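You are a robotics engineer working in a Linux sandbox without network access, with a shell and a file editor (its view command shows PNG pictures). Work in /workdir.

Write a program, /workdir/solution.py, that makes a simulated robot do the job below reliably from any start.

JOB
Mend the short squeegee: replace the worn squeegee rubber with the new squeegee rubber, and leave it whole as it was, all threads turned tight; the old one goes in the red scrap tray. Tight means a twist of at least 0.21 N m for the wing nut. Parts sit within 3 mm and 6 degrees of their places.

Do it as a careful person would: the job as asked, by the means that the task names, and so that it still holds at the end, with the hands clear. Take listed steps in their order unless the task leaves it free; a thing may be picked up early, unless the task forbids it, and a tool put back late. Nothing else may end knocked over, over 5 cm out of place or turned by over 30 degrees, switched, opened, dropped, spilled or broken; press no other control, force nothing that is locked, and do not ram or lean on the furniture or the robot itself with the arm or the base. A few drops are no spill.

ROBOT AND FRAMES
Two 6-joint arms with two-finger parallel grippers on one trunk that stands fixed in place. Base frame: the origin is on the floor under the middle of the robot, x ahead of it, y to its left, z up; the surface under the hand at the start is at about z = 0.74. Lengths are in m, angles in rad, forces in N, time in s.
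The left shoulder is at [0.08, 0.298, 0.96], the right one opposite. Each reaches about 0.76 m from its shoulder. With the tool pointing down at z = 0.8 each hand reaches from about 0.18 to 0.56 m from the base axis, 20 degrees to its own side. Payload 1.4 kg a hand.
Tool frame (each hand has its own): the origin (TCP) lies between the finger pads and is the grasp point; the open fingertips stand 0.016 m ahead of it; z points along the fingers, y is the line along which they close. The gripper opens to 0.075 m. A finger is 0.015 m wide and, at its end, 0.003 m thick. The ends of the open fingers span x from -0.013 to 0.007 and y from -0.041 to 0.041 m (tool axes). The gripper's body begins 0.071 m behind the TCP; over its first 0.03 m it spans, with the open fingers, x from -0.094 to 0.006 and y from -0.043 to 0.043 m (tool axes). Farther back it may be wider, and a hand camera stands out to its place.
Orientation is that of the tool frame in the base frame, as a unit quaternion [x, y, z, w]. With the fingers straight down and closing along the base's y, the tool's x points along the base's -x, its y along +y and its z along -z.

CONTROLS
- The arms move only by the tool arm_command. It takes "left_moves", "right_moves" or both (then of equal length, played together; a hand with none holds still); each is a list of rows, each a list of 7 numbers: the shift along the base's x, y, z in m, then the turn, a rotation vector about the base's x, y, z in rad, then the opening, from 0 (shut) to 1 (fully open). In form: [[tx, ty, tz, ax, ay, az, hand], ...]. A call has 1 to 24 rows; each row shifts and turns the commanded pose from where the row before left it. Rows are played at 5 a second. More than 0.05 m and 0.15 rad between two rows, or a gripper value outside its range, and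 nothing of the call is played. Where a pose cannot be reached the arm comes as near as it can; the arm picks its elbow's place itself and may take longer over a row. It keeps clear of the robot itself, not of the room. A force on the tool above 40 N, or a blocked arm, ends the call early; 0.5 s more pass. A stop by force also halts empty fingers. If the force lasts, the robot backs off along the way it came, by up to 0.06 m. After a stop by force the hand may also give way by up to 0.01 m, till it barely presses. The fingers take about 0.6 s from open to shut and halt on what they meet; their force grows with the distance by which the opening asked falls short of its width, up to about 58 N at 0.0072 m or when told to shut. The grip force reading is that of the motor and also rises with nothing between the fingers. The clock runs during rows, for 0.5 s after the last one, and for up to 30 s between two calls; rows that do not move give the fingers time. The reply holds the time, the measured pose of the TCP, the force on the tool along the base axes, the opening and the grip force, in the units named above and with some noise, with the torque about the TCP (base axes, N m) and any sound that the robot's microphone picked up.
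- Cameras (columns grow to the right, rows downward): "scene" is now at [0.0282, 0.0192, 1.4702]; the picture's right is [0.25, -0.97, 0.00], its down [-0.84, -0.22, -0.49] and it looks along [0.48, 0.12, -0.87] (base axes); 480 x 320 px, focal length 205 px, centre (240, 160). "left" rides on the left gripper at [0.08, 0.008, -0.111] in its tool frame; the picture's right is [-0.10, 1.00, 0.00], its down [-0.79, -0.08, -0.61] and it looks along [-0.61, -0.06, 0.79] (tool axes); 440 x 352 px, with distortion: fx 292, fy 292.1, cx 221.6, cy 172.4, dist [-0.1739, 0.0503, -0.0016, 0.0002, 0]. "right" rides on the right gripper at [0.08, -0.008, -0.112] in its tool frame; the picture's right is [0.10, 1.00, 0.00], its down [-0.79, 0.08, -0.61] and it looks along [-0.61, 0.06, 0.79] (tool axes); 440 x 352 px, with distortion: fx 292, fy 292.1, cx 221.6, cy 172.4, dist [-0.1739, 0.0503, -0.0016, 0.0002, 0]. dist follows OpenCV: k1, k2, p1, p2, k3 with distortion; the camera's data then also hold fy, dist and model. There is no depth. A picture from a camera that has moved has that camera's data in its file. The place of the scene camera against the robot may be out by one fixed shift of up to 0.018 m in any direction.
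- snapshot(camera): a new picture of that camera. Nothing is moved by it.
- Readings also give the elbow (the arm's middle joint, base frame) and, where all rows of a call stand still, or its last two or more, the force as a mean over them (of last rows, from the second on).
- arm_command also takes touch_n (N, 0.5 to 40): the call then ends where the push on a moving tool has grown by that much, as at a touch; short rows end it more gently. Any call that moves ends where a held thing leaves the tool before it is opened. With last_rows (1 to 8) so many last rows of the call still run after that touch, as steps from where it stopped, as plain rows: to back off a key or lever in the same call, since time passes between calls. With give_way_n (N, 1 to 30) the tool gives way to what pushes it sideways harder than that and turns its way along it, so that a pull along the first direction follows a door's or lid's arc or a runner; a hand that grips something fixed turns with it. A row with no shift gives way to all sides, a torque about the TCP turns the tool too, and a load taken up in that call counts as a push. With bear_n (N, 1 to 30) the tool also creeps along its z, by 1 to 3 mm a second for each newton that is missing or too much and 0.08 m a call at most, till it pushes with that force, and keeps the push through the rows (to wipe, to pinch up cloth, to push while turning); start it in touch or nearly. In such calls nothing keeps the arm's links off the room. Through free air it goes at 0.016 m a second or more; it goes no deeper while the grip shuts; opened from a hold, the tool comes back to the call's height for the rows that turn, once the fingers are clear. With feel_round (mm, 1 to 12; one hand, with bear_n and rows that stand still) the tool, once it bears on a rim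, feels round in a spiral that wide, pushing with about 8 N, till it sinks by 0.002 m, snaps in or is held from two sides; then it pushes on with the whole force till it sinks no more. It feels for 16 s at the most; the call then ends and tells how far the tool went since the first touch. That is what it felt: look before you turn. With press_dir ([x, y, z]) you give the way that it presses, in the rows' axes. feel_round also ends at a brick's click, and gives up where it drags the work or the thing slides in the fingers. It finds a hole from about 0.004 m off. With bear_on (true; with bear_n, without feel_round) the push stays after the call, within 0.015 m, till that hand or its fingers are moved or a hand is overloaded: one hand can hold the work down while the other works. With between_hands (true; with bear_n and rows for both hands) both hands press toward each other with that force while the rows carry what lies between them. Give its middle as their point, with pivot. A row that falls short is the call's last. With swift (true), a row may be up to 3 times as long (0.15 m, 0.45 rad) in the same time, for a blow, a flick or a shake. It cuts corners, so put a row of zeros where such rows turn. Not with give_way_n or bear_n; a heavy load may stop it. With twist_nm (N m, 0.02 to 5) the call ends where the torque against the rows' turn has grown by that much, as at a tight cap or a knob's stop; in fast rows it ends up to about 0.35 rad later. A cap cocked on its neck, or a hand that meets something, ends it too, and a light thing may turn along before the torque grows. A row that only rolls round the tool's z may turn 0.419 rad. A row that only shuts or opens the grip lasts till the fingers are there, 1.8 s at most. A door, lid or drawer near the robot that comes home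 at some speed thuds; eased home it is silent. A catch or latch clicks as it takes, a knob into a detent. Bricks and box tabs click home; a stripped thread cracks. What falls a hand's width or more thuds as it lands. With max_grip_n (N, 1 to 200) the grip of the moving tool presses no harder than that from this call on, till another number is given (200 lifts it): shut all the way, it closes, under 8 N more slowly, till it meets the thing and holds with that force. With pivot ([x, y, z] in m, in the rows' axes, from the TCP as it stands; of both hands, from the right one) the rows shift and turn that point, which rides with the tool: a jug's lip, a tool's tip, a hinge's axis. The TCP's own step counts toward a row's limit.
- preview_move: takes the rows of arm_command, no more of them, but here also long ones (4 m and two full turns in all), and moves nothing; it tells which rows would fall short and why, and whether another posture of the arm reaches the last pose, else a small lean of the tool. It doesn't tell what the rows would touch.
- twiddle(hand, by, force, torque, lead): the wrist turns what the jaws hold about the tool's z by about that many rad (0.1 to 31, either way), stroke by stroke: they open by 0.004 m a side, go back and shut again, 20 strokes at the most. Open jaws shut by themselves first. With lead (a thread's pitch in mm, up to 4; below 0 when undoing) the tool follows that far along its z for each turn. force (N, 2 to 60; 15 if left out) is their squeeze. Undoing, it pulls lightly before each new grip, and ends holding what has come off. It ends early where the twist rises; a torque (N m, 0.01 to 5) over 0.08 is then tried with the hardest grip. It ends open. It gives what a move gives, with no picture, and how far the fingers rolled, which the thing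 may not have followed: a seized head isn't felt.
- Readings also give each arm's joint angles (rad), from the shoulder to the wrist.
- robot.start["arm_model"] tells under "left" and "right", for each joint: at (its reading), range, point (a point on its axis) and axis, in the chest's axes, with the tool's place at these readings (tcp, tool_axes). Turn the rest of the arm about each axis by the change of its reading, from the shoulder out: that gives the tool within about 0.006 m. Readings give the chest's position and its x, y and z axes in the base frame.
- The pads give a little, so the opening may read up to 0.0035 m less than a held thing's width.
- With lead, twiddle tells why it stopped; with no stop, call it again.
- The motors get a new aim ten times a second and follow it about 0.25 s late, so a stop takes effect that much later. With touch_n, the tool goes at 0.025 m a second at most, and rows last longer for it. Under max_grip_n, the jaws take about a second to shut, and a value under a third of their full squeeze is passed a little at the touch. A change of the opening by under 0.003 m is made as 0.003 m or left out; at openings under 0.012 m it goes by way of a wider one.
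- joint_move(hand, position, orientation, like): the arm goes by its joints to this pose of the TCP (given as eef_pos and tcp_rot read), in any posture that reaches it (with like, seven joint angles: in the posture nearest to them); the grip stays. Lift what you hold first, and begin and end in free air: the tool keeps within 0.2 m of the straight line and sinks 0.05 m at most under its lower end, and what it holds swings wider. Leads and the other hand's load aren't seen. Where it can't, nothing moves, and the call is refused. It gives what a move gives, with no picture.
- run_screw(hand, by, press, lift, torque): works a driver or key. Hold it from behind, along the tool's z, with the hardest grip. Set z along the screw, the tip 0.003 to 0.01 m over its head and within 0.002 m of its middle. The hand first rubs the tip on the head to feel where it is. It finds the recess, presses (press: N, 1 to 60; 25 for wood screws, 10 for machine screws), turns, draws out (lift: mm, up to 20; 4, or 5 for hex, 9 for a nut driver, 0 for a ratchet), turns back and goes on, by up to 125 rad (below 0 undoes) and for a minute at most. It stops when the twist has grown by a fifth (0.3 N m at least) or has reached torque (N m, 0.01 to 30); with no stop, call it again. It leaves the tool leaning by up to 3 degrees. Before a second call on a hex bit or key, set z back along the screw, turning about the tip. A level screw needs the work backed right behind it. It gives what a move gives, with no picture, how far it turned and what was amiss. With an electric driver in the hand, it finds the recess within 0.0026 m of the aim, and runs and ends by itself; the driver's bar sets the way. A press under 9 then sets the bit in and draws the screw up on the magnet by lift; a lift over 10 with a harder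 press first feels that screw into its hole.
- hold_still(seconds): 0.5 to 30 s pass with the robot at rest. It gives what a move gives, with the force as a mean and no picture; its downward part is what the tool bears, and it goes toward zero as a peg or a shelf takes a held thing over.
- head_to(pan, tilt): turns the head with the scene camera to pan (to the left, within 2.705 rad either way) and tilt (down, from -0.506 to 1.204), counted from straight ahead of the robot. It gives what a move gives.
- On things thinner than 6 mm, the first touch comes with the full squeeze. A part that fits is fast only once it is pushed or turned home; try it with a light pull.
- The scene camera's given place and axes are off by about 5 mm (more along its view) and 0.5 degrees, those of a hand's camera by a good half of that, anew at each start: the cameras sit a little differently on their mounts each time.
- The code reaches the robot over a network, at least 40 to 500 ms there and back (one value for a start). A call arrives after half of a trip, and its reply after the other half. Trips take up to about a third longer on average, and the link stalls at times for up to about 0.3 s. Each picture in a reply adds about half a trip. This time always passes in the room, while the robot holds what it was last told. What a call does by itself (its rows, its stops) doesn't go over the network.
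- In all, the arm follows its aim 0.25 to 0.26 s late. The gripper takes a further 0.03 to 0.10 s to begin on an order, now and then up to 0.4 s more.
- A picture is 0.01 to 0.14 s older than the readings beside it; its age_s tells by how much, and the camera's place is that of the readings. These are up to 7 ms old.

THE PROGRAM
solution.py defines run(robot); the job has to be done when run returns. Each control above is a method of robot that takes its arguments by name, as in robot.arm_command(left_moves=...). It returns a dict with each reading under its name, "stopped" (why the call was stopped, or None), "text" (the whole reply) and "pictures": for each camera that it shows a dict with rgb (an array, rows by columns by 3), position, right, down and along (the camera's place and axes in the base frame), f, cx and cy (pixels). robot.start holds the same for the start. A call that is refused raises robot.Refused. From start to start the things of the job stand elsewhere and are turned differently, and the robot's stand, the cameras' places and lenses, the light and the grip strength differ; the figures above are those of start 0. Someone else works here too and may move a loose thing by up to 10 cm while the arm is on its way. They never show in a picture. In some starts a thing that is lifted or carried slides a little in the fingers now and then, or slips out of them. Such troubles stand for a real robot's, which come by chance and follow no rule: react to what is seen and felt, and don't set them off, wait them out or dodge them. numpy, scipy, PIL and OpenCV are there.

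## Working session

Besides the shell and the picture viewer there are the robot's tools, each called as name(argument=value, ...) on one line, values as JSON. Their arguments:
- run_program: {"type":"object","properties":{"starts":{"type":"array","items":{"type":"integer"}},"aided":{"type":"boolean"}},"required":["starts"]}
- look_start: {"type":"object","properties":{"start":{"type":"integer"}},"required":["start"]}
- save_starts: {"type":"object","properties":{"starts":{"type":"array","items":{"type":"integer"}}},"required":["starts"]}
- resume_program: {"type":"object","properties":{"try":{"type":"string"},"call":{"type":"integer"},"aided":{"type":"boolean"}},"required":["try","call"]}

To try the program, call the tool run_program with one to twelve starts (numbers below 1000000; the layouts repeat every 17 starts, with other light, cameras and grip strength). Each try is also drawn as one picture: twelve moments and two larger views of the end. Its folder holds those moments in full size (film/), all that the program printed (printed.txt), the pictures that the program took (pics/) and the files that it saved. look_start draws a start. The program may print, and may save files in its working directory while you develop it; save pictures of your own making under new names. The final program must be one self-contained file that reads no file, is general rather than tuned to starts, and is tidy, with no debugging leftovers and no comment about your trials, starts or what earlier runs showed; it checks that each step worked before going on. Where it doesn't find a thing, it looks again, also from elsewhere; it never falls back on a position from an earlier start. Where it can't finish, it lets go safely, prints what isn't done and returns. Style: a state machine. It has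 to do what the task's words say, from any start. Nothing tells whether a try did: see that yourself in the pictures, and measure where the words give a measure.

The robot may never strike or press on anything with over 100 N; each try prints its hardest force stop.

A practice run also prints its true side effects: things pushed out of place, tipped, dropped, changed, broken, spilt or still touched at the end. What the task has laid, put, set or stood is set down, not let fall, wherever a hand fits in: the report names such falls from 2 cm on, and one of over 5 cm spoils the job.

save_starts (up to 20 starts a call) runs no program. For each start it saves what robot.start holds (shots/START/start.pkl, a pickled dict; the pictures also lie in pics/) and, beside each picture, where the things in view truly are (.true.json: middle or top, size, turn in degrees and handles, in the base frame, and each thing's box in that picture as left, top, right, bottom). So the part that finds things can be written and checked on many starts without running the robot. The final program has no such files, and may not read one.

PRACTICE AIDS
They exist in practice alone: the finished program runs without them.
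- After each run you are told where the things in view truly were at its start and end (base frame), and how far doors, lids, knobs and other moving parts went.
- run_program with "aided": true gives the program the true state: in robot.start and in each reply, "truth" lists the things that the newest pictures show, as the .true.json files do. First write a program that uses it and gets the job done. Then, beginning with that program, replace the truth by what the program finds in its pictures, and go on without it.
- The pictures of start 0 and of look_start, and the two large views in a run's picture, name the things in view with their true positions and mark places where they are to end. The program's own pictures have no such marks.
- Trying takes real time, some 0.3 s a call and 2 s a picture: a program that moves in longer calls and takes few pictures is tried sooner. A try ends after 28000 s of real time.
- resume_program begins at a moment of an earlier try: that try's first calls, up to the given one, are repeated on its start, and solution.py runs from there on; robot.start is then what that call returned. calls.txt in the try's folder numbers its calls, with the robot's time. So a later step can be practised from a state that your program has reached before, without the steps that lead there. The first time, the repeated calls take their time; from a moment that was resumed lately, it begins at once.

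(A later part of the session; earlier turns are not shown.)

```bash
cd /workdir; for s in 3 5; do echo "#### $s"; grep -v look runs/019_start$s/dev.txt | cut -c1-220 | grep -v "^.\{0,8\}follow\|over studs" | head -150; done
```

```text
#### 3
[0] === STATE survey_bench 1 clock 0 pics 0 real 0
[1] head camera: squeegee at [0.46 0.01], fit 0.61
[3] hand camera: squeegee at [-0.01 -0.01], fit 0.65
[7] bar: off by [10.1  4.8] mm, -0.02 degrees, scale -0.74 %, share 0.83
[34] bar: off by [-0.4 -0.3] mm, -0.00 degrees, scale -0.17 %, share 0.82
[34] new rubber [ 26.1 236.1   8.2] 0.02864579390656348
[34] scrap tray [  19. -241.    0.] 0.14591559026177317
[34] === STATE unscrew_nut 1 clock 42.5 pics 17 real 60
[42] nut 1: [-0.1  45.04 22.49] 91 fit 0.45 drag [0.02 0.03 0.  ]
[47] stroke 0 [ 1.2 -2.7 -0.8] [-0.9 -0.6 -0.2] 1 w 0.0114 F [0.6 0.8 2. ] tw -0.22
[52] stroke 1 [-2.3  0.4  0.2] [-0.5  0.3  1.1] 1 w 0.0113 F [ 4.6 -3.9  3.3] tw -0.22
[58] stroke 2 [-0.  -0.2  1.7] [ 0.8 -0.1  1. ] 2 w 0.0113 F [ 5.5 -2.8 -0.5] tw -0.18
[62] stroke 3 [ 0.5  0.  -1.1] [ 0.5  0.  -1.1] 0 w 0.0113 F [-1.2  1.   0.7] tw -0.18
[67] stroke 4 [-1.3  0.6 -1.7] [ 0.3  0.5 -0.5] 1 w 0.0113 F [ 1.5 -0.8  3.2] tw -0.22
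[71] stroke 5 [0.4 0.3 0.1] [0.4 0.3 0.1] 0 w 0.0113 F [ 2.6 -0.8  0.9] tw -0.24
[76] stroke 6 [ 1.7 -1.   1.7] [0.6 0.3 0.1] 1 w 0.0113 F [-2.1  2.5  0.3] tw -0.19
[80] stroke 7 [-0.2  0.1 -1.2] [-0.2  0.1 -1.2] 0 w 0.0113 F [-0.1  0.1  0.6] tw -0.21
[84] stroke 8 [ 0.1  0.8 -1.1] [ 0.1  0.8 -1.1] 0 w 0.0113 F [-2.7  2.   0.8] tw -0.23
[89] stroke 9 [-0.9  1.  -2.7] [ 0.9 -0.7 -0.4] 1 w 0.0113 F [0.8 0.6 3.9] tw -0.24
[95] stroke 10 [ 1.2 -0.4  2.5] [-0.2  0.3  0.1] 2 w 0.0113 F [ 6.7 -4.7  0. ] tw -0.21
[100] stroke 11 [-2.4  1.3 -1.8] [0.6 0.6 0.1] 1 w 0.0113 F [ 5.9 -2.8  2. ] tw -0.20
[104] stroke 12 [ 0.2 -0.6 -0.6] [ 0.2 -0.6 -0.6] 0 w 0.0112 F [-3.6  2.9 -0.3] tw -0.14
[108] stroke 13 [ 0.4 -0.7 -0.4] [ 0.4 -0.7 -0.4] 0 w 0.0113 F [-0.2  0.7 -1.5] tw -0.18
[112] stroke 14 [ 1.2 -1.6  0.8] [ 1.2 -1.6  0.8] 0 w 0.0113 F [-0.1  0.5 -0.5] tw -0.17
[116] stroke 15 [-0.2 -0.7 -0.6] [-0.2 -0.7 -0.6] 0 w 0.0113 F [-4.4  3.3 -0.4] tw -0.14
[120] stroke 16 [-0.4  0.  -0.9] [-0.4  0.  -0.9] 0 w 0.0113 F [-0.3  0.9 -0.5] tw -0.15
[130] nut 1: [-0.5  44.62 29.33] 41 fit 0.44 drag [0.04 0.05 0.03]
[130] === STATE remove_nut 1 clock 218.3 pics 22 real 267
[139] take [0.62 0.53 0.   0.   0.   0.  ] 0.23711410368451424
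[152] === STATE unscrew_nut -1 clock 245.6 pics 28 real 299
[161] nut -1: [  0.09 -45.64  23.08] 91 fit 0.44 drag [0.14 0.13 0.12]
[165] stroke 0 [-0.8  1.4 -0.4] [-0.8  1.4 -0.4] 0 w 0.0113 F [-7.6 -5.1  1.2] tw -0.18
[170] stroke 1 [-4.   0.7  2.9] [ 1.2 -1.5  0.4] 1 w 0.0112 F [-7.4 -4.9 -0.4] tw -0.11
[176] stroke 2 [ 3.2 -3.2  1.2] [1.1 0.2 1.2] 2 w 0.0113 F [ 2.8  1.3 -2.4] tw -0.10
[180] stroke 3 [-0.2 -0.5 -0.7] [-0.2 -0.5 -0.7] 0 w 0.0113 F [ 5.9  2.4 -0.8] tw -0.09
[185] stroke 4 [ 0.3 -0.3  1.3] [1.3 0.3 0.4] 1 w 0.0113 F [ 3.9  2.4 -2.1] tw -0.11
[189] stroke 5 [-0.4 -0.3 -0.5] [-0.4 -0.3 -0.5] 0 w 0.0113 F [ 4.4  3.5 -1.6] tw -0.08
[193] stroke 6 [ 0.2 -1.1  0. ] [ 0.2 -1.1  0. ] 0 w 0.0113 F [ 5.7  3.2 -0.8] tw -0.10
[197] stroke 7 [ 0.6  0.2 -1.1] [ 0.6  0.2 -1.1] 0 w 0.0112 F [-1.8 -2.4 -0.7] tw -0.11
[201] stroke 8 [ 0.5  0.3 -0.7] [ 0.5  0.3 -0.7] 0 w 0.0113 F [-2.3 -2.  -1.7] tw -0.09
[205] stroke 9 [ 0.2 -0.5  0.1] [ 0.2 -0.5  0.1] 0 w 0.0112 F [ 3.6  1.4 -1.5] tw -0.11
[209] stroke 10 [ 0.9 -0.8 -0.2] [ 0.9 -0.8 -0.2] 0 w 0.0113 F [ 0.6 -0.3 -2.8] tw -0.07
[213] stroke 11 [ 0.2  0.  -0. ] [ 0.2  0.  -0. ] 0 w 0.0113 F [ 1.8  0.2 -0.7] tw -0.06
[217] stroke 12 [ 1.  -0.6 -0.1] [ 1.  -0.6 -0.1] 0 w 0.0113 F [-0.1 -1.1 -2. ] tw -0.03
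[221] stroke 13 [0.4 0.1 0.1] [0.4 0.1 0.1] 0 w 0.0113 F [ 5.9  4.1 -0.6] tw -0.08
[225] stroke 14 [ 0.9 -0.   0. ] [ 0.9 -0.   0. ] 0 w 0.0113 F [-2.7 -2.7 -1.6] tw -0.08
[235] nut -1: [ -0.74 -45.77  29.11] 105 fit 0.50 drag [0.13 0.13 0.13]
[235] === STATE remove_nut -1 clock 386.8 pics 33 real 486
[244] take [ 0.08 -0.32  0.    0.    0.    0.  ] 0.25657902593198034
[258] === STATE remove_bar -1 clock 414.4 pics 39 real 518
[302] === STATE scrap_old -1 clock 466.9 pics 52 real 572
[324] tray [  19. -244.    0.] 1.2918311805234195
[335] old False [ 0.26  1.42  0.93 -0.91  0.1   0.38]
[335] === STATE fit_new -1 clock 506.6 pics 60 real 619
[341] studs (-1, 1): [-0.2  -0.22] 0.44 fit 0.40
[379] short of seat 0.0013246674865810947 [-0.96  0.37  3.15]
[382] new rubber True [ 0.56  0.27  1.99  0.41 -6.75 -0.18]
[382] === STATE fit_bar -1 clock 565.3 pics 72 real 680
[387] studs (-1, 1): [ 0.   -0.26] 0.22 fit 0.54
[390] the clamp bar is 28 mm from where it was
[394] the clamp bar is 18 mm from where it was
[398] the clamp bar is 27 mm from where it was
[435] short of seat 0.0012237758975424153 [ 3.6  -2.69  4.9 ]
[438] clamp bar True [-0.2   0.53 -0.34 -0.2  -0.67  0.24]
[438] === STATE fit_nut -1 clock 630.3 pics 87 real 751
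[443] studs (-1,): [ 0.26 -0.6 ] -0.00 fit 0.59
[452] take [ 0.15  0.11 -0.    0.    0.    0.  ] 0.17599514552525114
[474] short of seat 0.0015621784604895501 [-7.89  6.41  0.92]
[476] === STATE tighten_nut -1 clock 675.3 pics 97 real 803
[485] nut -1: [  0.11 -45.3   29.  ] -40 fit 0.46 drag [0.14 0.15 0.13]
[489] stroke 0 [1.5 0.7 1. ] [1.5 0.7 1. ] 0 w 0.0118 F [-0.7 -2.1  3.7] tw 0.20
[496] stroke 1 [-2.9  1.2  0.9] [-0.9 -0.7 -0.3] 3 w 0.0118 F [5.5 3.5 0.3] tw 0.22
[500] stroke 2 [-0.7 -0.2  0.9] [-0.7 -0.2  0.9] 0 w 0.0118 F [-3.8 -1.9 -3.1] tw 0.20
[504] stroke 3 [-0.7 -0.1 -0. ] [-0.7 -0.1 -0. ] 0 w 0.0118 F [ 5.8  4.4 -0.7] tw 0.20
[508] stroke 4 [-0.8 -0.4 -0. ] [-0.8 -0.4 -0. ] 0 w 0.0113 F [4.5 2.4 0.7] tw 0.22
[512] stroke 5 [-0.3  0.2  0.1] [-0.3  0.2  0.1] 0 w 0.0113 F [-0.4 -0.2 -1.3] tw 0.22
[516] stroke 6 [-0.9 -0.1 -1.1] [-0.9 -0.1 -1.1] 0 w 0.0113 F [4.2 1.9 0.7] tw 0.23
[520] stroke 7 [-0.6 -0.3  0.5] [-0.6 -0.3  0.5] 0 w 0.0113 F [ 5.6  3.  -0.7] tw 0.22
[524] stroke 8 [-1.6 -0.2  1. ] [-1.6 -0.2  1. ] 0 w 0.0114 F [ 5.7  5.4 -0.9] tw 0.21
[529] stroke 9 [-1.  -0.1  1.9] [-0.3 -0.8 -0.4] 1 w 0.0112 F [-7.9 -4.1  0.1] tw 0.20
[539] nut -1: [ -0.48 -45.58  24.76] -35 fit 0.46 drag [0.13 0.14 0.13]
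[543] stroke 0 [-0.2 -1.4  0.1] [-0.2 -1.4  0.1] 0 w 0.0118 F [-2.9 -2.3  3. ] tw 0.20
[549] stroke 1 [-3.9  0.7  0.7] [0.6 0.8 1.2] 2 w 0.0118 F [-3.9 -2.5 -3.9] tw 0.22
[559] nut -1: [ -0.22 -45.79  24.09] -53 fit 0.45 drag [0.13 0.14 0.11]
[563] stroke 0 [-1.   0.8 -1. ] [-1.   0.8 -1. ] 0 10:0.00 20:0.05 29:0.07 30:0.05 31:0.05 31:0.04 28:0.03 w 0.0118 F [4.08 2.13 4.13] tw 0.16
[577] stroke 1 [-2.6 -0.3  2.2] [3.4 2.9 2.3] 3 33:0.07 30:0.03 33:0.04 32:0.04 32:0.16 20:0.26 w 0.0115 F [ 4.56  2.98 -0.25] tw 0.39
[587] stroke 2 [-1.4 -0.1 -1.3] [ 0.6 -0.7 -0.1] 1 15:0.41 4:0.42 tight
[598] nut -1: [ -0.38 -45.58  23.17] 127 fit 0.44 drag [0.15 0.16 0.13]
[598] === STATE fit_nut 1 clock 872.5 pics 108 real 1060
[603] studs (1,): [ 0.05 -0.02] -0.00 fit 0.60
[614] take [ 0.25 -0.13 -0.    0.    0.    0.  ] 0.23357018180515457
[636] short of seat 0.0014936753999521407 [-6.6  -6.52  1.35]
[638] === STATE tighten_nut 1 clock 917.0 pics 119 real 1110
[648] nut 1: [-0.81 45.01 29.18] 43 fit 0.44 drag [ 0.02 -0.   -0.01]
[653] stroke 0 [ 3.4  0.2 -0.2] [ 1.2 -0.5  0.3] 1 w 0.0118 F [ 3.5 -3.3  4.6] tw 0.09
[659] stroke 1 [-1.4  1.1  2.5] [-0.1  0.1 -0. ] 2 w 0.0118 F [-3.2 -0.3 -0.1] tw 0.06
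[663] stroke 2 [-0.1  0.5 -0.8] [-0.1  0.5 -0.8] 0 w 0.0118 F [ 5.8 -4.   1.9] tw 0.07
[667] stroke 3 [-0.7  0.3 -0.9] [-0.7  0.3 -0.9] 0 w 0.0118 F [ 2.  -2.4  1.3] tw 0.09
[673] stroke 4 [-0.9  0.2 -1.9] [ 1.6 -0.8 -0.2] 2 w 0.0113 F [ 0.7 -1.2  2.8] tw 0.05
[677] stroke 5 [-0.7  1.3 -0.5] [-0.7  1.3 -0.5] 0 w 0.0112 F [-1.3  1.1  2.3] tw 0.06
[682] stroke 6 [ 0.4 -0.1  2.7] [ 0.2 -0.3 -0.4] 1 w 0.0113 F [-0.8  1.7  0.8] tw 0.06
[686] stroke 7 [ 0.  -0.1  0.6] [ 0.  -0.1  0.6] 0 w 0.0113 F [ 5.8 -3.6  0.3] tw 0.05
[690] stroke 8 [-0.2  0.4  0.5] [-0.2  0.4  0.5] 0 w 0.0113 F [-1.2  0.8 -0.6] tw 0.07
[695] stroke 9 [0.9 0.6 1.5] [ 0.  -0.5 -1.1] 1 w 0.0112 F [ 4.5 -2.3  1.9] tw 0.06
[705] nut 1: [ 0.3  45.89 24.02] -99 fit 0.44 drag [0.   0.01 0.01]
[710] stroke 0 [-1.1 -1.9 -1.6] [-0.5 -0.4  0. ] 1 10:0.03 10:0.04 w 0.0118 F [ 5.02 -3.12  3.22] tw 0.04
[717] stroke 1 [2.3 5.1 3. ] [-0.2  0.1 -0.5] 2 29:0.02 33:0.07 30:0.04 32:0.05 32:0.03 23:0.01 w 0.0118 F [-0.94  0.36 -0.15] tw 0.02
[726] stroke 2 [-0.7  0.2  0. ] [-0.7  0.2  0. ] 0 34:0.06 31:0.03 33:0.05 31:0.05 32:0.07 19:0.03 w 0.0118 F [-4.41  2.13  0.08] tw 0.03
[735] stroke 3 [-0.1 -0.1  0.9] [-0.1 -0.1  0.9] 0 33:0.11 27:0.47 tight
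[746] nut 1: [ 0.33 45.33 22.39] 24 fit 0.43 drag [-0.    0.02  0.02]
[746] === STATE inspect 1 clock 1097.9 pics 127 real 1326
[755] nut -1: [ -0.39 -45.01  23.42] 127 fit 0.44 drag [0.12 0.16 0.14]
[761] stroke 0 [-0.5  2.5  0.3] [-0.   0.2  1.1] 2 10:0.02 20:0.57 tight
[772] nut -1: [ -0.18 -44.86  23.11] 116 fit 0.42 drag [0.12 0.14 0.16]
[774] done: the new rubber is clamped, both wing nuts are tight, and the worn rubber is in the scrap tray
[774] === END done clock 1138.4 pics 132 real 1361 {}
#### 5
[0] === STATE survey_bench 1 clock 0 pics 0 real 0
[1] head camera: squeegee at [ 0.45 -0.09], fit 0.65
[3] hand camera: squeegee at [0. 0.], fit 0.71
[7] bar: off by [ 5.7 15.3] mm, -0.29 degrees, scale 3.47 %, share 0.83
[34] bar: off by [0.2 0.1] mm, -0.04 degrees, scale -0.18 %, share 0.82
[34] new rubber [ 26.  236.4   8.1] 0.21067191041294295
[34] scrap tray [  19. -242.    0.] 0.5729577951309498
[34] === STATE unscrew_nut 1 clock 53.3 pics 17 real 63
[42] nut 1: [-0.03 45.23 23.01] 91 fit 0.43 drag [0.05 0.08 0.03]
[47] stroke 0 [ 2.5 -0.7 -0.7] [0.3 0.1 1.2] 1 w 0.0112 F [-7.6 -5.3 -0.2] tw -0.25
[52] stroke 1 [-1.2 -3.8  2.1] [ 0.7 -1.2  0.8] 1 w 0.0112 F [5.7 3.4 4.3] tw -0.23
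[57] stroke 2 [ 2.9 -1.   2. ] [-0.4  0.5 -0. ] 1 w 0.0112 F [5.4 4.4 0. ] tw -0.23
[61] stroke 3 [-0.4 -0.   0.2] [-0.4 -0.   0.2] 0 w 0.0112 F [3.8 2.3 0. ] tw -0.21
[66] stroke 4 [-0.2  0.5  1.3] [0.1 0.2 0.5] 1 w 0.0112 F [ 0.5 -0.5 -0.4] tw -0.25
[70] stroke 5 [-0.5 -1.2  1.2] [-0.5 -1.2  1.2] 0 w 0.0115 F [-7.1 -6.2 -2.9] tw -0.23
[74] stroke 6 [-0.7  0.3  0.6] [-0.7  0.3  0.6] 0 w 0.0112 F [ 7.3  3.8 -1.1] tw -0.22
[78] stroke 7 [1.4 0.1 0.7] [1.4 0.1 0.7] 0 w 0.0112 F [ 7.3  3.6 -1.5] tw -0.21
[82] stroke 8 [ 0.3 -0.9  0.6] [ 0.3 -0.9  0.6] 0 w 0.0112 F [ 2.6  1.4 -1.1] tw -0.21
[86] stroke 9 [-0.6  1.   0.4] [-0.6  1.   0.4] 0 w 0.0112 F [ 5.7  4.  -1.4] tw -0.24
[90] stroke 10 [-0.4 -0.9  0.9] [-0.4 -0.9  0.9] 0 w 0.0112 F [6.1 3.3 0.1] tw -0.21
[94] stroke 11 [-0.7  0.3  0.4] [-0.7  0.3  0.4] 0 w 0.0112 F [-7.7 -5.6 -3.8] tw -0.23
[98] stroke 12 [-1.1 -0.4  0.5] [-1.1 -0.4  0.5] 0 w 0.0112 F [ 5.3  2.6 -1.2] tw -0.18
[102] stroke 13 [-0.7  0.2  0.8] [-0.7  0.2  0.8] 0 w 0.0112 F [-2.  -1.9 -2. ] tw -0.18
[106] stroke 14 [-0.2 -0.3  0.5] [-0.2 -0.3  0.5] 0 w 0.0112 F [4.6 3.5 0.3] tw -0.19
[116] nut 1: [-0.01 45.15 29.12] 106 fit 0.50 drag [0.04 0.04 0.02]
[116] === STATE remove_nut 1 clock 222.2 pics 22 real 271
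[125] take [-0.1   0.36  0.    0.    0.    0.  ] 0.2524493792042229
[139] === STATE unscrew_nut -1 clock 255.7 pics 28 real 312
[147] nut -1: [  0.09 -44.95  23.05] 90 fit 0.41 drag [0.04 0.05 0.04]
[151] stroke 0 [ 1.5  0.9 -0.4] [ 1.5  0.9 -0.4] 0 w 0.0112 F [-3.3 -0.5  2. ] tw -0.34
[156] stroke 1 [ 1.8 -2.7  3. ] [-0.3 -0.9  0.1] 1 w 0.0112 F [-0.1  1.3  1. ] tw -0.21
[161] stroke 2 [ 0.3 -0.9  1.5] [-0.4 -0.6 -0.6] 1 w 0.0112 F [-4.1 -1.4  0.3] tw -0.21
[165] stroke 3 [-1.4 -0.6 -0.4] [-1.4 -0.6 -0.4] 0 w 0.0112 F [-3.8 -2.4  0.5] tw -0.22
[169] stroke 4 [-1.  -0.6  0. ] [-1.  -0.6  0. ] 0 w 0.0112 F [ 3.6 -1.1 -1.9] tw -0.20
[173] stroke 5 [-0.4 -1.1 -0.4] [-0.4 -1.1 -0.4] 0 w 0.0112 F [ 4.9  1.1 -2.2] tw -0.24
[177] stroke 6 [ 0.3 -0.9  0.5] [ 0.3 -0.9  0.5] 0 w 0.0112 F [-5.4 -4.4 -0.2] tw -0.24
[181] stroke 7 [-1.6 -1.3  0.7] [-1.6 -1.3  0.7] 0 w 0.0115 F [ 1.3 -0.7 -2.5] tw -0.19
[185] stroke 8 [0.5 0.6 0.1] [0.5 0.6 0.1] 0 w 0.0112 F [-0.4 -1.4 -0.3] tw -0.25
[189] stroke 9 [-1.1 -0.8 -0.2] [-1.1 -0.8 -0.2] 0 w 0.0112 F [ 3.8  1.6 -0.7] tw -0.21
[193] stroke 10 [-0.6 -0.2  1.1] [-0.6 -0.2  1.1] 0 w 0.0112 F [ 1.9  0.  -1.5] tw -0.26
[197] stroke 11 [-0.8  0.   0.4] [-0.8  0.   0.4] 0 w 0.0112 F [-3.8 -2.5 -2.5] tw -0.21
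[201] stroke 12 [-1.1 -0.3  0.7] [-1.1 -0.3  0.7] 0 w 0.0112 F [ 1.5 -0.5 -2. ] tw -0.22
[205] stroke 13 [-0.3  0.3  0.8] [-0.3  0.3  0.8] 0 w 0.0112 F [2.  0.1 0.3] tw -0.21
[210] stroke 14 [-0.3 -0.   1.9] [0.2 1.3 0.6] 1 w 0.0112 F [ 6.2  2.1 -1.5] tw -0.18
[220] nut -1: [ -0.5  -45.15  29.13] 86 fit 0.49 drag [0.04 0.03 0.04]
[220] === STATE remove_nut -1 clock 413.0 pics 33 real 516
[231] take [0.01 0.12 0.   0.   0.   0.  ] 0.2941860471452986
[245] === STATE remove_bar -1 clock 448.2 pics 40 real 556
[271] === STATE scrap_old -1 clock 486.8 pics 46 real 597
[293] tray [  20. -243.    0.] 0.5729577951309499
[304] old False [-1.8   1.43  0.93 -1.23  0.08 -0.63]
[304] === STATE fit_new -1 clock 535.7 pics 54 real 654
[310] studs (-1, 1): [-0.42  0.56] -0.09 fit 0.45
[350] short of seat 0.0017723034022513904 [-8.05  7.25  3.68]
[353] new rubber True [ 0.24  0.23  1.59  0.11 -7.28  0.02]
[353] === STATE fit_bar -1 clock 609.6 pics 66 real 736
[359] studs (-1, 1): [-0.46  0.61] -0.04 fit 0.50
[395] short of seat 0.0010502894289781094 [-1.67 -0.94  2.8 ]
[398] clamp bar True [ 0.16  0.21  0.03 -0.04 -0.06 -0.16]
[398] === STATE fit_nut -1 clock 675.1 pics 78 real 807
[403] studs (-1,): [-0.57  0.14] -0.00 fit 0.61
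[412] take [-0.1  -0.06 -0.    0.    0.    0.  ] 0.16993965421404159
[433] short of seat 0.0013354408878474763 [-1.04 -1.21  4.54]
[435] === STATE tighten_nut -1 clock 727.4 pics 88 real 865
[443] nut -1: [ -0.14 -45.11  29.05] 26 fit 0.51 drag [0.04 0.06 0.03]
[448] stroke 0 [ 2.2 -0.1  1.6] [-1.8 -1.   0.2] 1 w 0.0118 F [5.9 1.  1.2] tw 0.09
[452] stroke 1 [-1.6 -0.1  1.1] [-1.6 -0.1  1.1] 0 w 0.0118 F [4.5 1.1 2.1] tw 0.11
[457] stroke 2 [-2.7  0.1 -0.2] [-0.5 -0.4  0.6] 1 w 0.0118 F [-1.3 -2.2  2.6] tw 0.08
[461] stroke 3 [0.2 0.8 1.2] [0.2 0.8 1.2] 0 w 0.0115 F [ 0.7 -0.2 -0.6] tw 0.08
[467] stroke 4 [ 0.1 -0.3  2.4] [-0.   0.4 -0.2] 2 w 0.0115 F [5.3 1.7 0.7] tw 0.10
[471] stroke 5 [-0.1  0.4  0.1] [-0.1  0.4  0.1] 0 w 0.0112 F [-3.4 -1.5 -3.3] tw 0.07
[476] stroke 6 [-1.2 -0.7 -2.6] [ 0.5 -0.5 -1.1] 1 w 0.0112 F [4.7 2.  3.9] tw 0.10
[480] stroke 7 [-0.6  0.6  0.8] [-0.6  0.6  0.8] 0 w 0.0112 F [-1.3  0.   0.8] tw 0.09
[484] stroke 8 [-0.1  0.6  0.1] [-0.1  0.6  0.1] 0 w 0.0112 F [4.  2.2 1.6] tw 0.11
[488] stroke 9 [-1.   0.6  0.3] [-1.   0.6  0.3] 0 w 0.0112 F [-5.2 -1.4  0.1] tw 0.08
[498] nut -1: [ -0.65 -44.82  24.41] -45 fit 0.41 drag [0.05 0.06 0.06]
[503] stroke 0 [ 1.5 -0.6  1.5] [ 0.  -1.4  0.8] 1 10:0.04 9:0.03 w 0.0118 F [4.47 1.52 2.96] tw 0.08
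[510] stroke 1 [-2.6  2.   0.8] [ 0.5 -0.3  0.7] 2 29:0.02 34:0.02 34:-0.01 35:0.03 33:0.03 14:0.03 w 0.0118 F [0.3  0.46 0.25] tw 0.08
[519] stroke 2 [-0.9  0.7 -0.3] [-0.9  0.7 -0.3] 0 33:0.00 35:0.01 34:0.02 34:0.01 35:0.02 9:0.01 w 0.0115 F [-4.49 -2.08  0.  ] tw 0.06
[528] stroke 3 [ 0.4  0.5 -0.1] [ 0.4  0.5 -0.1] 0 35:0.01 35:-0.00 35:0.14 24:0.34 8:0.46 tight
[542] nut -1: [ -0.22 -44.8   22.94] 3 fit 0.40 drag [0.05 0.03 0.04]
[542] === STATE fit_nut 1 clock 930.5 pics 96 real 1133
[547] studs (1,): [0.04 0.57] -0.00 fit 0.65
[556] take [-0.06 -0.05 -0.    0.    0.    0.  ] 0.2757416008422094
[578] short of seat 0.0007729274941079105 [4.32 3.74 7.76]
[580] === STATE tighten_nut 1 clock 982.4 pics 106 real 1186
[588] nut 1: [ 0.22 45.69 29.16] 33 fit 0.51 drag [0.03 0.04 0.06]
[593] stroke 0 [2.  0.6 0.4] [-1.7 -1.7 -0.9] 1 w 0.0118 F [2.9 0.2 2.9] tw 0.06
[598] stroke 1 [-2.4  0.7  1.3] [-0.8 -1.7 -0.8] 1 w 0.0118 F [5.9 3.8 4.3] tw 0.07
[603] stroke 2 [0.3 0.3 1.6] [1.1 0.1 0.7] 1 w 0.0118 F [ 5.3  2.2 -0.8] tw 0.15
[607] stroke 3 [ 1.2 -0.5  1. ] [ 1.2 -0.5  1. ] 0 w 0.0118 F [-6.3 -4.1  0.7] tw 0.09
[612] stroke 4 [ 2.3 -0.   1.9] [ 1.  -0.8 -1.3] 1 w 0.0115 F [7.  4.2 1.3] tw 0.10
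[616] stroke 5 [ 0.4 -0.9 -0.5] [ 0.4 -0.9 -0.5] 0 w 0.0112 F [5.6 3.8 0. ] tw 0.12
[622] stroke 6 [ 0.  -1.4 -1.7] [0.4 0.4 0.1] 2 w 0.0112 F [6.5 3.5 2.1] tw 0.10
[627] stroke 7 [-1.8 -0.3  1.6] [-1.  -0.5 -0. ] 1 w 0.0112 F [2.9 0.9 2.5] tw 0.12
[631] stroke 8 [-0.5 -0.2 -0.8] [-0.5 -0.2 -0.8] 0 w 0.0112 F [-3.2 -1.7 -1.2] tw 0.11
[635] stroke 9 [-0.2  0.3  0.2] [-0.2  0.3  0.2] 0 w 0.0112 F [-1.2 -0.5 -2.1] tw 0.11
[645] nut 1: [-0.3  45.44 24.49] -35 fit 0.44 drag [0.05 0.06 0.06]
[649] stroke 0 [ 1.3 -1.1 -0.6] [ 1.3 -1.1 -0.6] 0 10:0.02 9:0.01 w 0.0118 F [-0.42 -0.69  2.58] tw 0.07
[655] stroke 1 [-0.4  1.7  4.8] [ 0.3 -0.4  0.4] 1 29:-0.00 35:0.01 34:0.04 32:0.03 33:0.04 16:0.01 w 0.0118 F [-3.67 -2.9   0.  ] tw 0.07
[665] stroke 2 [0.1 0.6 1.6] [0.6 0.3 1. ] 1 34:0.01 35:0.02 34:0.03 33:0.03 33:0.02 11:0.03 w 0.0118 F [ 0.28 -0.35 -3.14] tw 0.08
[674] stroke 3 [-1.   0.4  0.4] [-1.   0.4  0.4] 0 33:0.02 34:0.03 33:0.08 29:0.41 4:0.40 4:0.47 tight
[689] nut 1: [ 0.21 45.68 22.9 ] 13 fit 0.43 drag [0.03 0.03 0.03]
[689] === STATE inspect 1 clock 1189.2 pics 114 real 1428
[697] nut -1: [ -0.22 -44.7   22.69] 1 fit 0.37 drag [0.07 0.03 0.04]
[702] stroke 0 [3.4 0.2 1. ] [1.7 0.3 0.8] 1 10:0.05 20:0.55 tight
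[713] nut -1: [ -0.25 -44.74  22.83] -5 fit 0.42 drag [0.04 0.05 0.01]
[715] done: the new rubber is clamped, both wing nuts are tight, and the worn rubber is in the scrap tray
[715] === END done clock 1231.9 pics 119 real 1463 {}
```

```bash
cd /workdir; head -60 runs/019_start1/dev.txt | cut -c1-250; sed -n 80,102p runs/019_start1/calls.txt | cut -c1-330
```

```text
[0] === STATE survey_bench 1 clock 0 pics 0 real 0
[1] head camera: squeegee at [0.34 0.06], fit 0.72
[3] hand camera: squeegee at [0.01 0.01], fit 0.61
[7] bar: off by [12.3 -0.5] mm, 0.05 degrees, scale 1.41 %, share 0.75
[34] bar: off by [-0.6 -0.3] mm, -0.05 degrees, scale -0.08 %, share 0.76
[34] new rubber [ 26.  236.3   8.1] 0.1257704966786525
[34] scrap tray [  19. -242.    0.] 1.264270485881748e-13
[34] === STATE unscrew_nut 1 clock 42.6 pics 17 real 61
[37]    look r  [ 0.39 44.15 48.41] miss [-0.39  0.85 -1.91  0.98  0.49 -0.28] F [-2.6 -2.5  1.3] w 0.0429 [('wing nut', [355, 105, 781], -90, 0), ('wing nut', [355, 15, 781], -90, 0)]
[41]    look r  [-2.09 47.18 41.15] miss [ 2.09 -2.18  5.35 -0.13 -1.15 -1.87] F [ 4.14  6.25 -1.81] w 0.0429 [('wing nut', [355, 105, 781], -90, 0), ('wing nut', [355, 15, 781], -90, 0)]
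[41] nut 1: [ 0.13 45.05 22.92] 90 fit 0.46 drag [0.13 0.17 0.18]
[44]    look r  [ 1.9  42.61 37.25] miss [-1.77  2.44 -0.75  0.95  0.14 -0.1 ] F [0.7 1.8 1.4] w 0.0429 [('wing nut', [355, 105, 781], -90, 0), ('wing nut', [355, 15, 781], -90, 0)]
[48] stroke 0 [0.1 1.9 1.8] [-0.6 -0.5  0.2] 3 w 0.0118 F [-0.7 -0.6 -0.6] tw -0.08
[54] stroke 1 [ 2.1 -2.7  2.6] [0.2 1.7 0.7] 2 w 0.0118 F [-1.7 -4.  -4.5] tw -0.09
[58] stroke 2 [1.2 1.2 0.6] [1.2 1.2 0.6] 0 w 0.0115 F [ 4.9  7.7 -1.4] tw -0.11
[62] stroke 3 [ 0.3  0.6 -0. ] [ 0.3  0.6 -0. ] 0 w 0.0112 F [5.7 6.9 0.8] tw -0.12
[66] stroke 4 [-0.4 -0.7 -0. ] [-0.4 -0.7 -0. ] 0 w 0.0112 F [ 6.1  9.1 -1.6] tw -0.10
[70] stroke 5 [-0.3  1.4  0.6] [-0.3  1.4  0.6] 0 w 0.0112 F [3.4 5.8 2.4] tw -0.11
[74] stroke 6 [1.8 0.6 0.1] [1.8 0.6 0.1] 0 w 0.0115 F [4.4 6.5 1.6] tw -0.08
[78] stroke 7 [ 1.5  0.3 -0.4] [ 1.5  0.3 -0.4] 0 w 0.0112 F [4.2 6.5 0.8] tw -0.11
[82] stroke 8 [ 0.7  0.6 -1.1] [ 0.7  0.6 -1.1] 0 w 0.0115 F [3.9 5.9 0.2] tw -0.10
[86] stroke 9 [ 0.7  0.2 -0.4] [ 0.7  0.2 -0.4] 0 w 0.0115 F [3.3 2.3 0.1] tw -0.12
[94] stroke 10 [ 3.1 -2.5 -0.6] [-0.3  0.3 -0.7] 3 unscrew the wing nuts: the grip missed the hub of the wing nut
[97] === STATE unscrew_nut 1 clock 157.1 pics 20 real 202
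[101]    look r  [ 2.23 48.42 52.96] miss [-2.1  -3.37 -3.38  0.05  0.62  1.29] F [-6.  -8.5 -0.7] w 0.0429 [('wing nut', [387, 115, 793], 107, 4), ('wing nut', [470, 150, 785], 23, 4)]
[105]    look r  [-4.05 49.46 45.71] miss [ 4.18 -4.41  3.86 -0.32 -0.45 -1.31] F [ 1.69  2.95 -1.7 ] w 0.0429 [('wing nut', [387, 115, 793], 107, 4), ('wing nut', [470, 150, 785], 23, 4)]
[105] nut 1: [ 0.93 40.29 29.13] -156 fit 0.10 drag [0.1  0.12 0.13]
[105] unscrew the wing nuts: the wing nut was not seen on its stud
[106] === STATE unscrew_nut 1 clock 169.5 pics 22 real 212
[110]    look r  [ 5.5  42.69 52.78] miss [-5.37  2.36 -3.21 -0.56  0.16  2.66] F [-1.7 -3.  -1.9] w 0.0429 [('wing nut', [387, 115, 793], 107, 4), ('wing nut', [470, 150, 785], 23, 4)]
[114]    look r  [ 1.11 47.03 54.1 ] miss [-0.98 -1.99 -4.52 -0.71 -0.17  0.22] F [ 0.65  1.11 -0.24] w 0.0429 [('wing nut', [387, 115, 793], 107, 4), ('wing nut', [470, 150, 785], 23, 4)]
[114] nut 1: [ 0.63 40.01 30.52] -161 fit 0.13 drag [ 0.02  0.02 -0.01]
[114] unscrew the wing nuts: the wing nut was not seen on its stud
[115] === STATE unscrew_nut 1 clock 181.2 pics 24 real 222
[119]    look r  [ 4.64 39.51 47.14] miss [-4.51  5.54  2.43 -0.69  0.73  2.45] F [-0.4 -0.5 -3.1] w 0.0429 [('wing nut', [387, 115, 793], 107, 4), ('wing nut', [470, 150, 785], 23, 4)]
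[123]    look r  [ 0.93 44.47 49.31] miss [-0.8   0.57  0.27 -0.75 -0.08 -0.08] F [2.6  3.35 0.49] w 0.0429 [('wing nut', [387, 115, 793], 107, 4), ('wing nut', [470, 150, 785], 23, 4)]
[123] nut 1: [ 0.08 39.91 28.82] -156 fit 0.13 drag [0.03 0.03 0.04]
[123] unscrew the wing nuts: the wing nut was not seen on its stud
[124] === STATE unscrew_nut 1 clock 192.9 pics 26 real 232
[128]    look r  [ 2.52 40.36 46.88] miss [-2.39  4.69  2.69 -0.48  0.63  2.34] F [ 0.3 -0.8 -2.3] w 0.0429 [('wing nut', [387, 115, 793], 107, 4), ('wing nut', [470, 150, 785], 23, 4)]
[132]    look r  [-0.53 44.64 52.44] miss [ 0.66  0.41 -2.87 -0.49 -0.09  0.03] F [-4.02 -5.21  0.16] w 0.0429 [('wing nut', [387, 115, 793], 107, 4), ('wing nut', [470, 150, 785], 23, 4)]
[132] nut 1: [ 0.9  48.11 24.36] 114 fit 0.09 drag [0.03 0.03 0.01]
[132] unscrew the wing nuts: the wing nut was not seen on its stud
[133] === STATE unscrew_nut 1 clock 204.5 pics 28 real 242
[137]    look r  [ 4.92 42.39 49.14] miss [-4.79  2.66  0.43 -0.45  0.91  2.12] F [-4.5 -6.7 -0.5] w 0.0429 [('wing nut', [387, 115, 793], 107, 4), ('wing nut', [470, 150, 785], 23, 4)]
[141]    look r  [-0.51 45.21 49.21] miss [ 0.64 -0.16  0.36 -0.43  0.03  0.17] F [-3.27 -4.35 -0.59] w 0.0429 [('wing nut', [387, 115, 793], 107, 4), ('wing nut', [470, 150, 785], 23, 4)]
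[141] nut 1: [ 0.43 39.77 30.12] -160 fit 0.13 drag [0.02 0.03 0.01]
[141] unscrew the wing nuts: the wing nut was not seen on its stud
[142] not done: unscrew the wing nuts; take the wing nuts off; take the clamp bar off; put the worn rubber in the scrap tray; fit the new rubber; put the clamp bar back; put the wing nuts back; tighten the wing nuts; check the mended squeegee
[144] === END given_up clock 220.0 pics 30 real 255 {('unscrew_nut', 1): 6}
80 128.9 s arm_command
81 130.1 s arm_command
82 132.7 s arm_command
83 133.9 s arm_command
84 136.8 s arm_command
85 137.8 s arm_command
86 140.5 s arm_command
87 141.7 s arm_command
88 144.5 s arm_command
89 145.5 s arm_command
90 148.1 s arm_command
91 149.3 s arm_command
92 150.5 s arm_command
93 151.7 s arm_command
94 152.9 s arm_command
95 154.2 s arm_command
96 155.3 s arm_command
97 157.1 s arm_command
98 158.1 s arm_command
99 159.0 s arm_command
100 161.6 s arm_command
101 161.7 s snapshot
102 164.5 s arm_command
```

```bash
cd /workdir; ls runs/019_start1 runs/019_start1/film; cat runs/019_start1/printed.txt | head -40 | cut -c1-400; cat mont.py
```

```text
runs/019_start1:
calls.txt
dev.txt
film
film.png
pics
printed.txt
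s_106.pkl
s_115.pkl
s_124.pkl
s_133.pkl
s_142.pkl
s_34.pkl
s_97.pkl
solution.py
views.pkl

runs/019_start1/film:
00_0s.png
01_13s.png
02_25s.png
03_43s.png
04_66s.png
05_84s.png
06_99s.png
07_121s.png
08_145s.png
09_170s.png
10_190s.png
11_220s.png
given_up {('unscrew_nut', 1): 6}
import sys
from PIL import Image, ImageDraw
def mont(files,out,cols=3,sc=1.5,crop=None):
    ims=[Image.open(f).convert('RGB') for f in files]
    if crop: ims=[i.crop(crop) for i in ims]
    w=int(max(i.width for i in ims)*sc); h=int(max(i.height for i in ims)*sc)
    rows=(len(ims)+cols-1)//cols
    W=Image.new('RGB',(w*cols,h*rows))
    for k,(i,f) in enumerate(zip(ims,files)):
        i=i.resize((int(i.width*sc),int(i.height*sc)),Image.BICUBIC)
        ImageDraw.Draw(i).text((3,3),f.split('/')[-1],fill=(255,0,255))
        W.paste(i,(w*(k%cols),h*(k//cols)))
    W.save(out)
if __name__=='__main__':
    out=sys.argv[1]; cols=int(sys.argv[2]); sc=float(sys.argv[3]); fs=sys.argv[4:]; crop=None
    if fs[0].startswith('crop='): crop=tuple(int(x) for x in fs[0][5:].split(',')); fs=fs[1:]
    mont(fs,out,cols,sc,crop)
```

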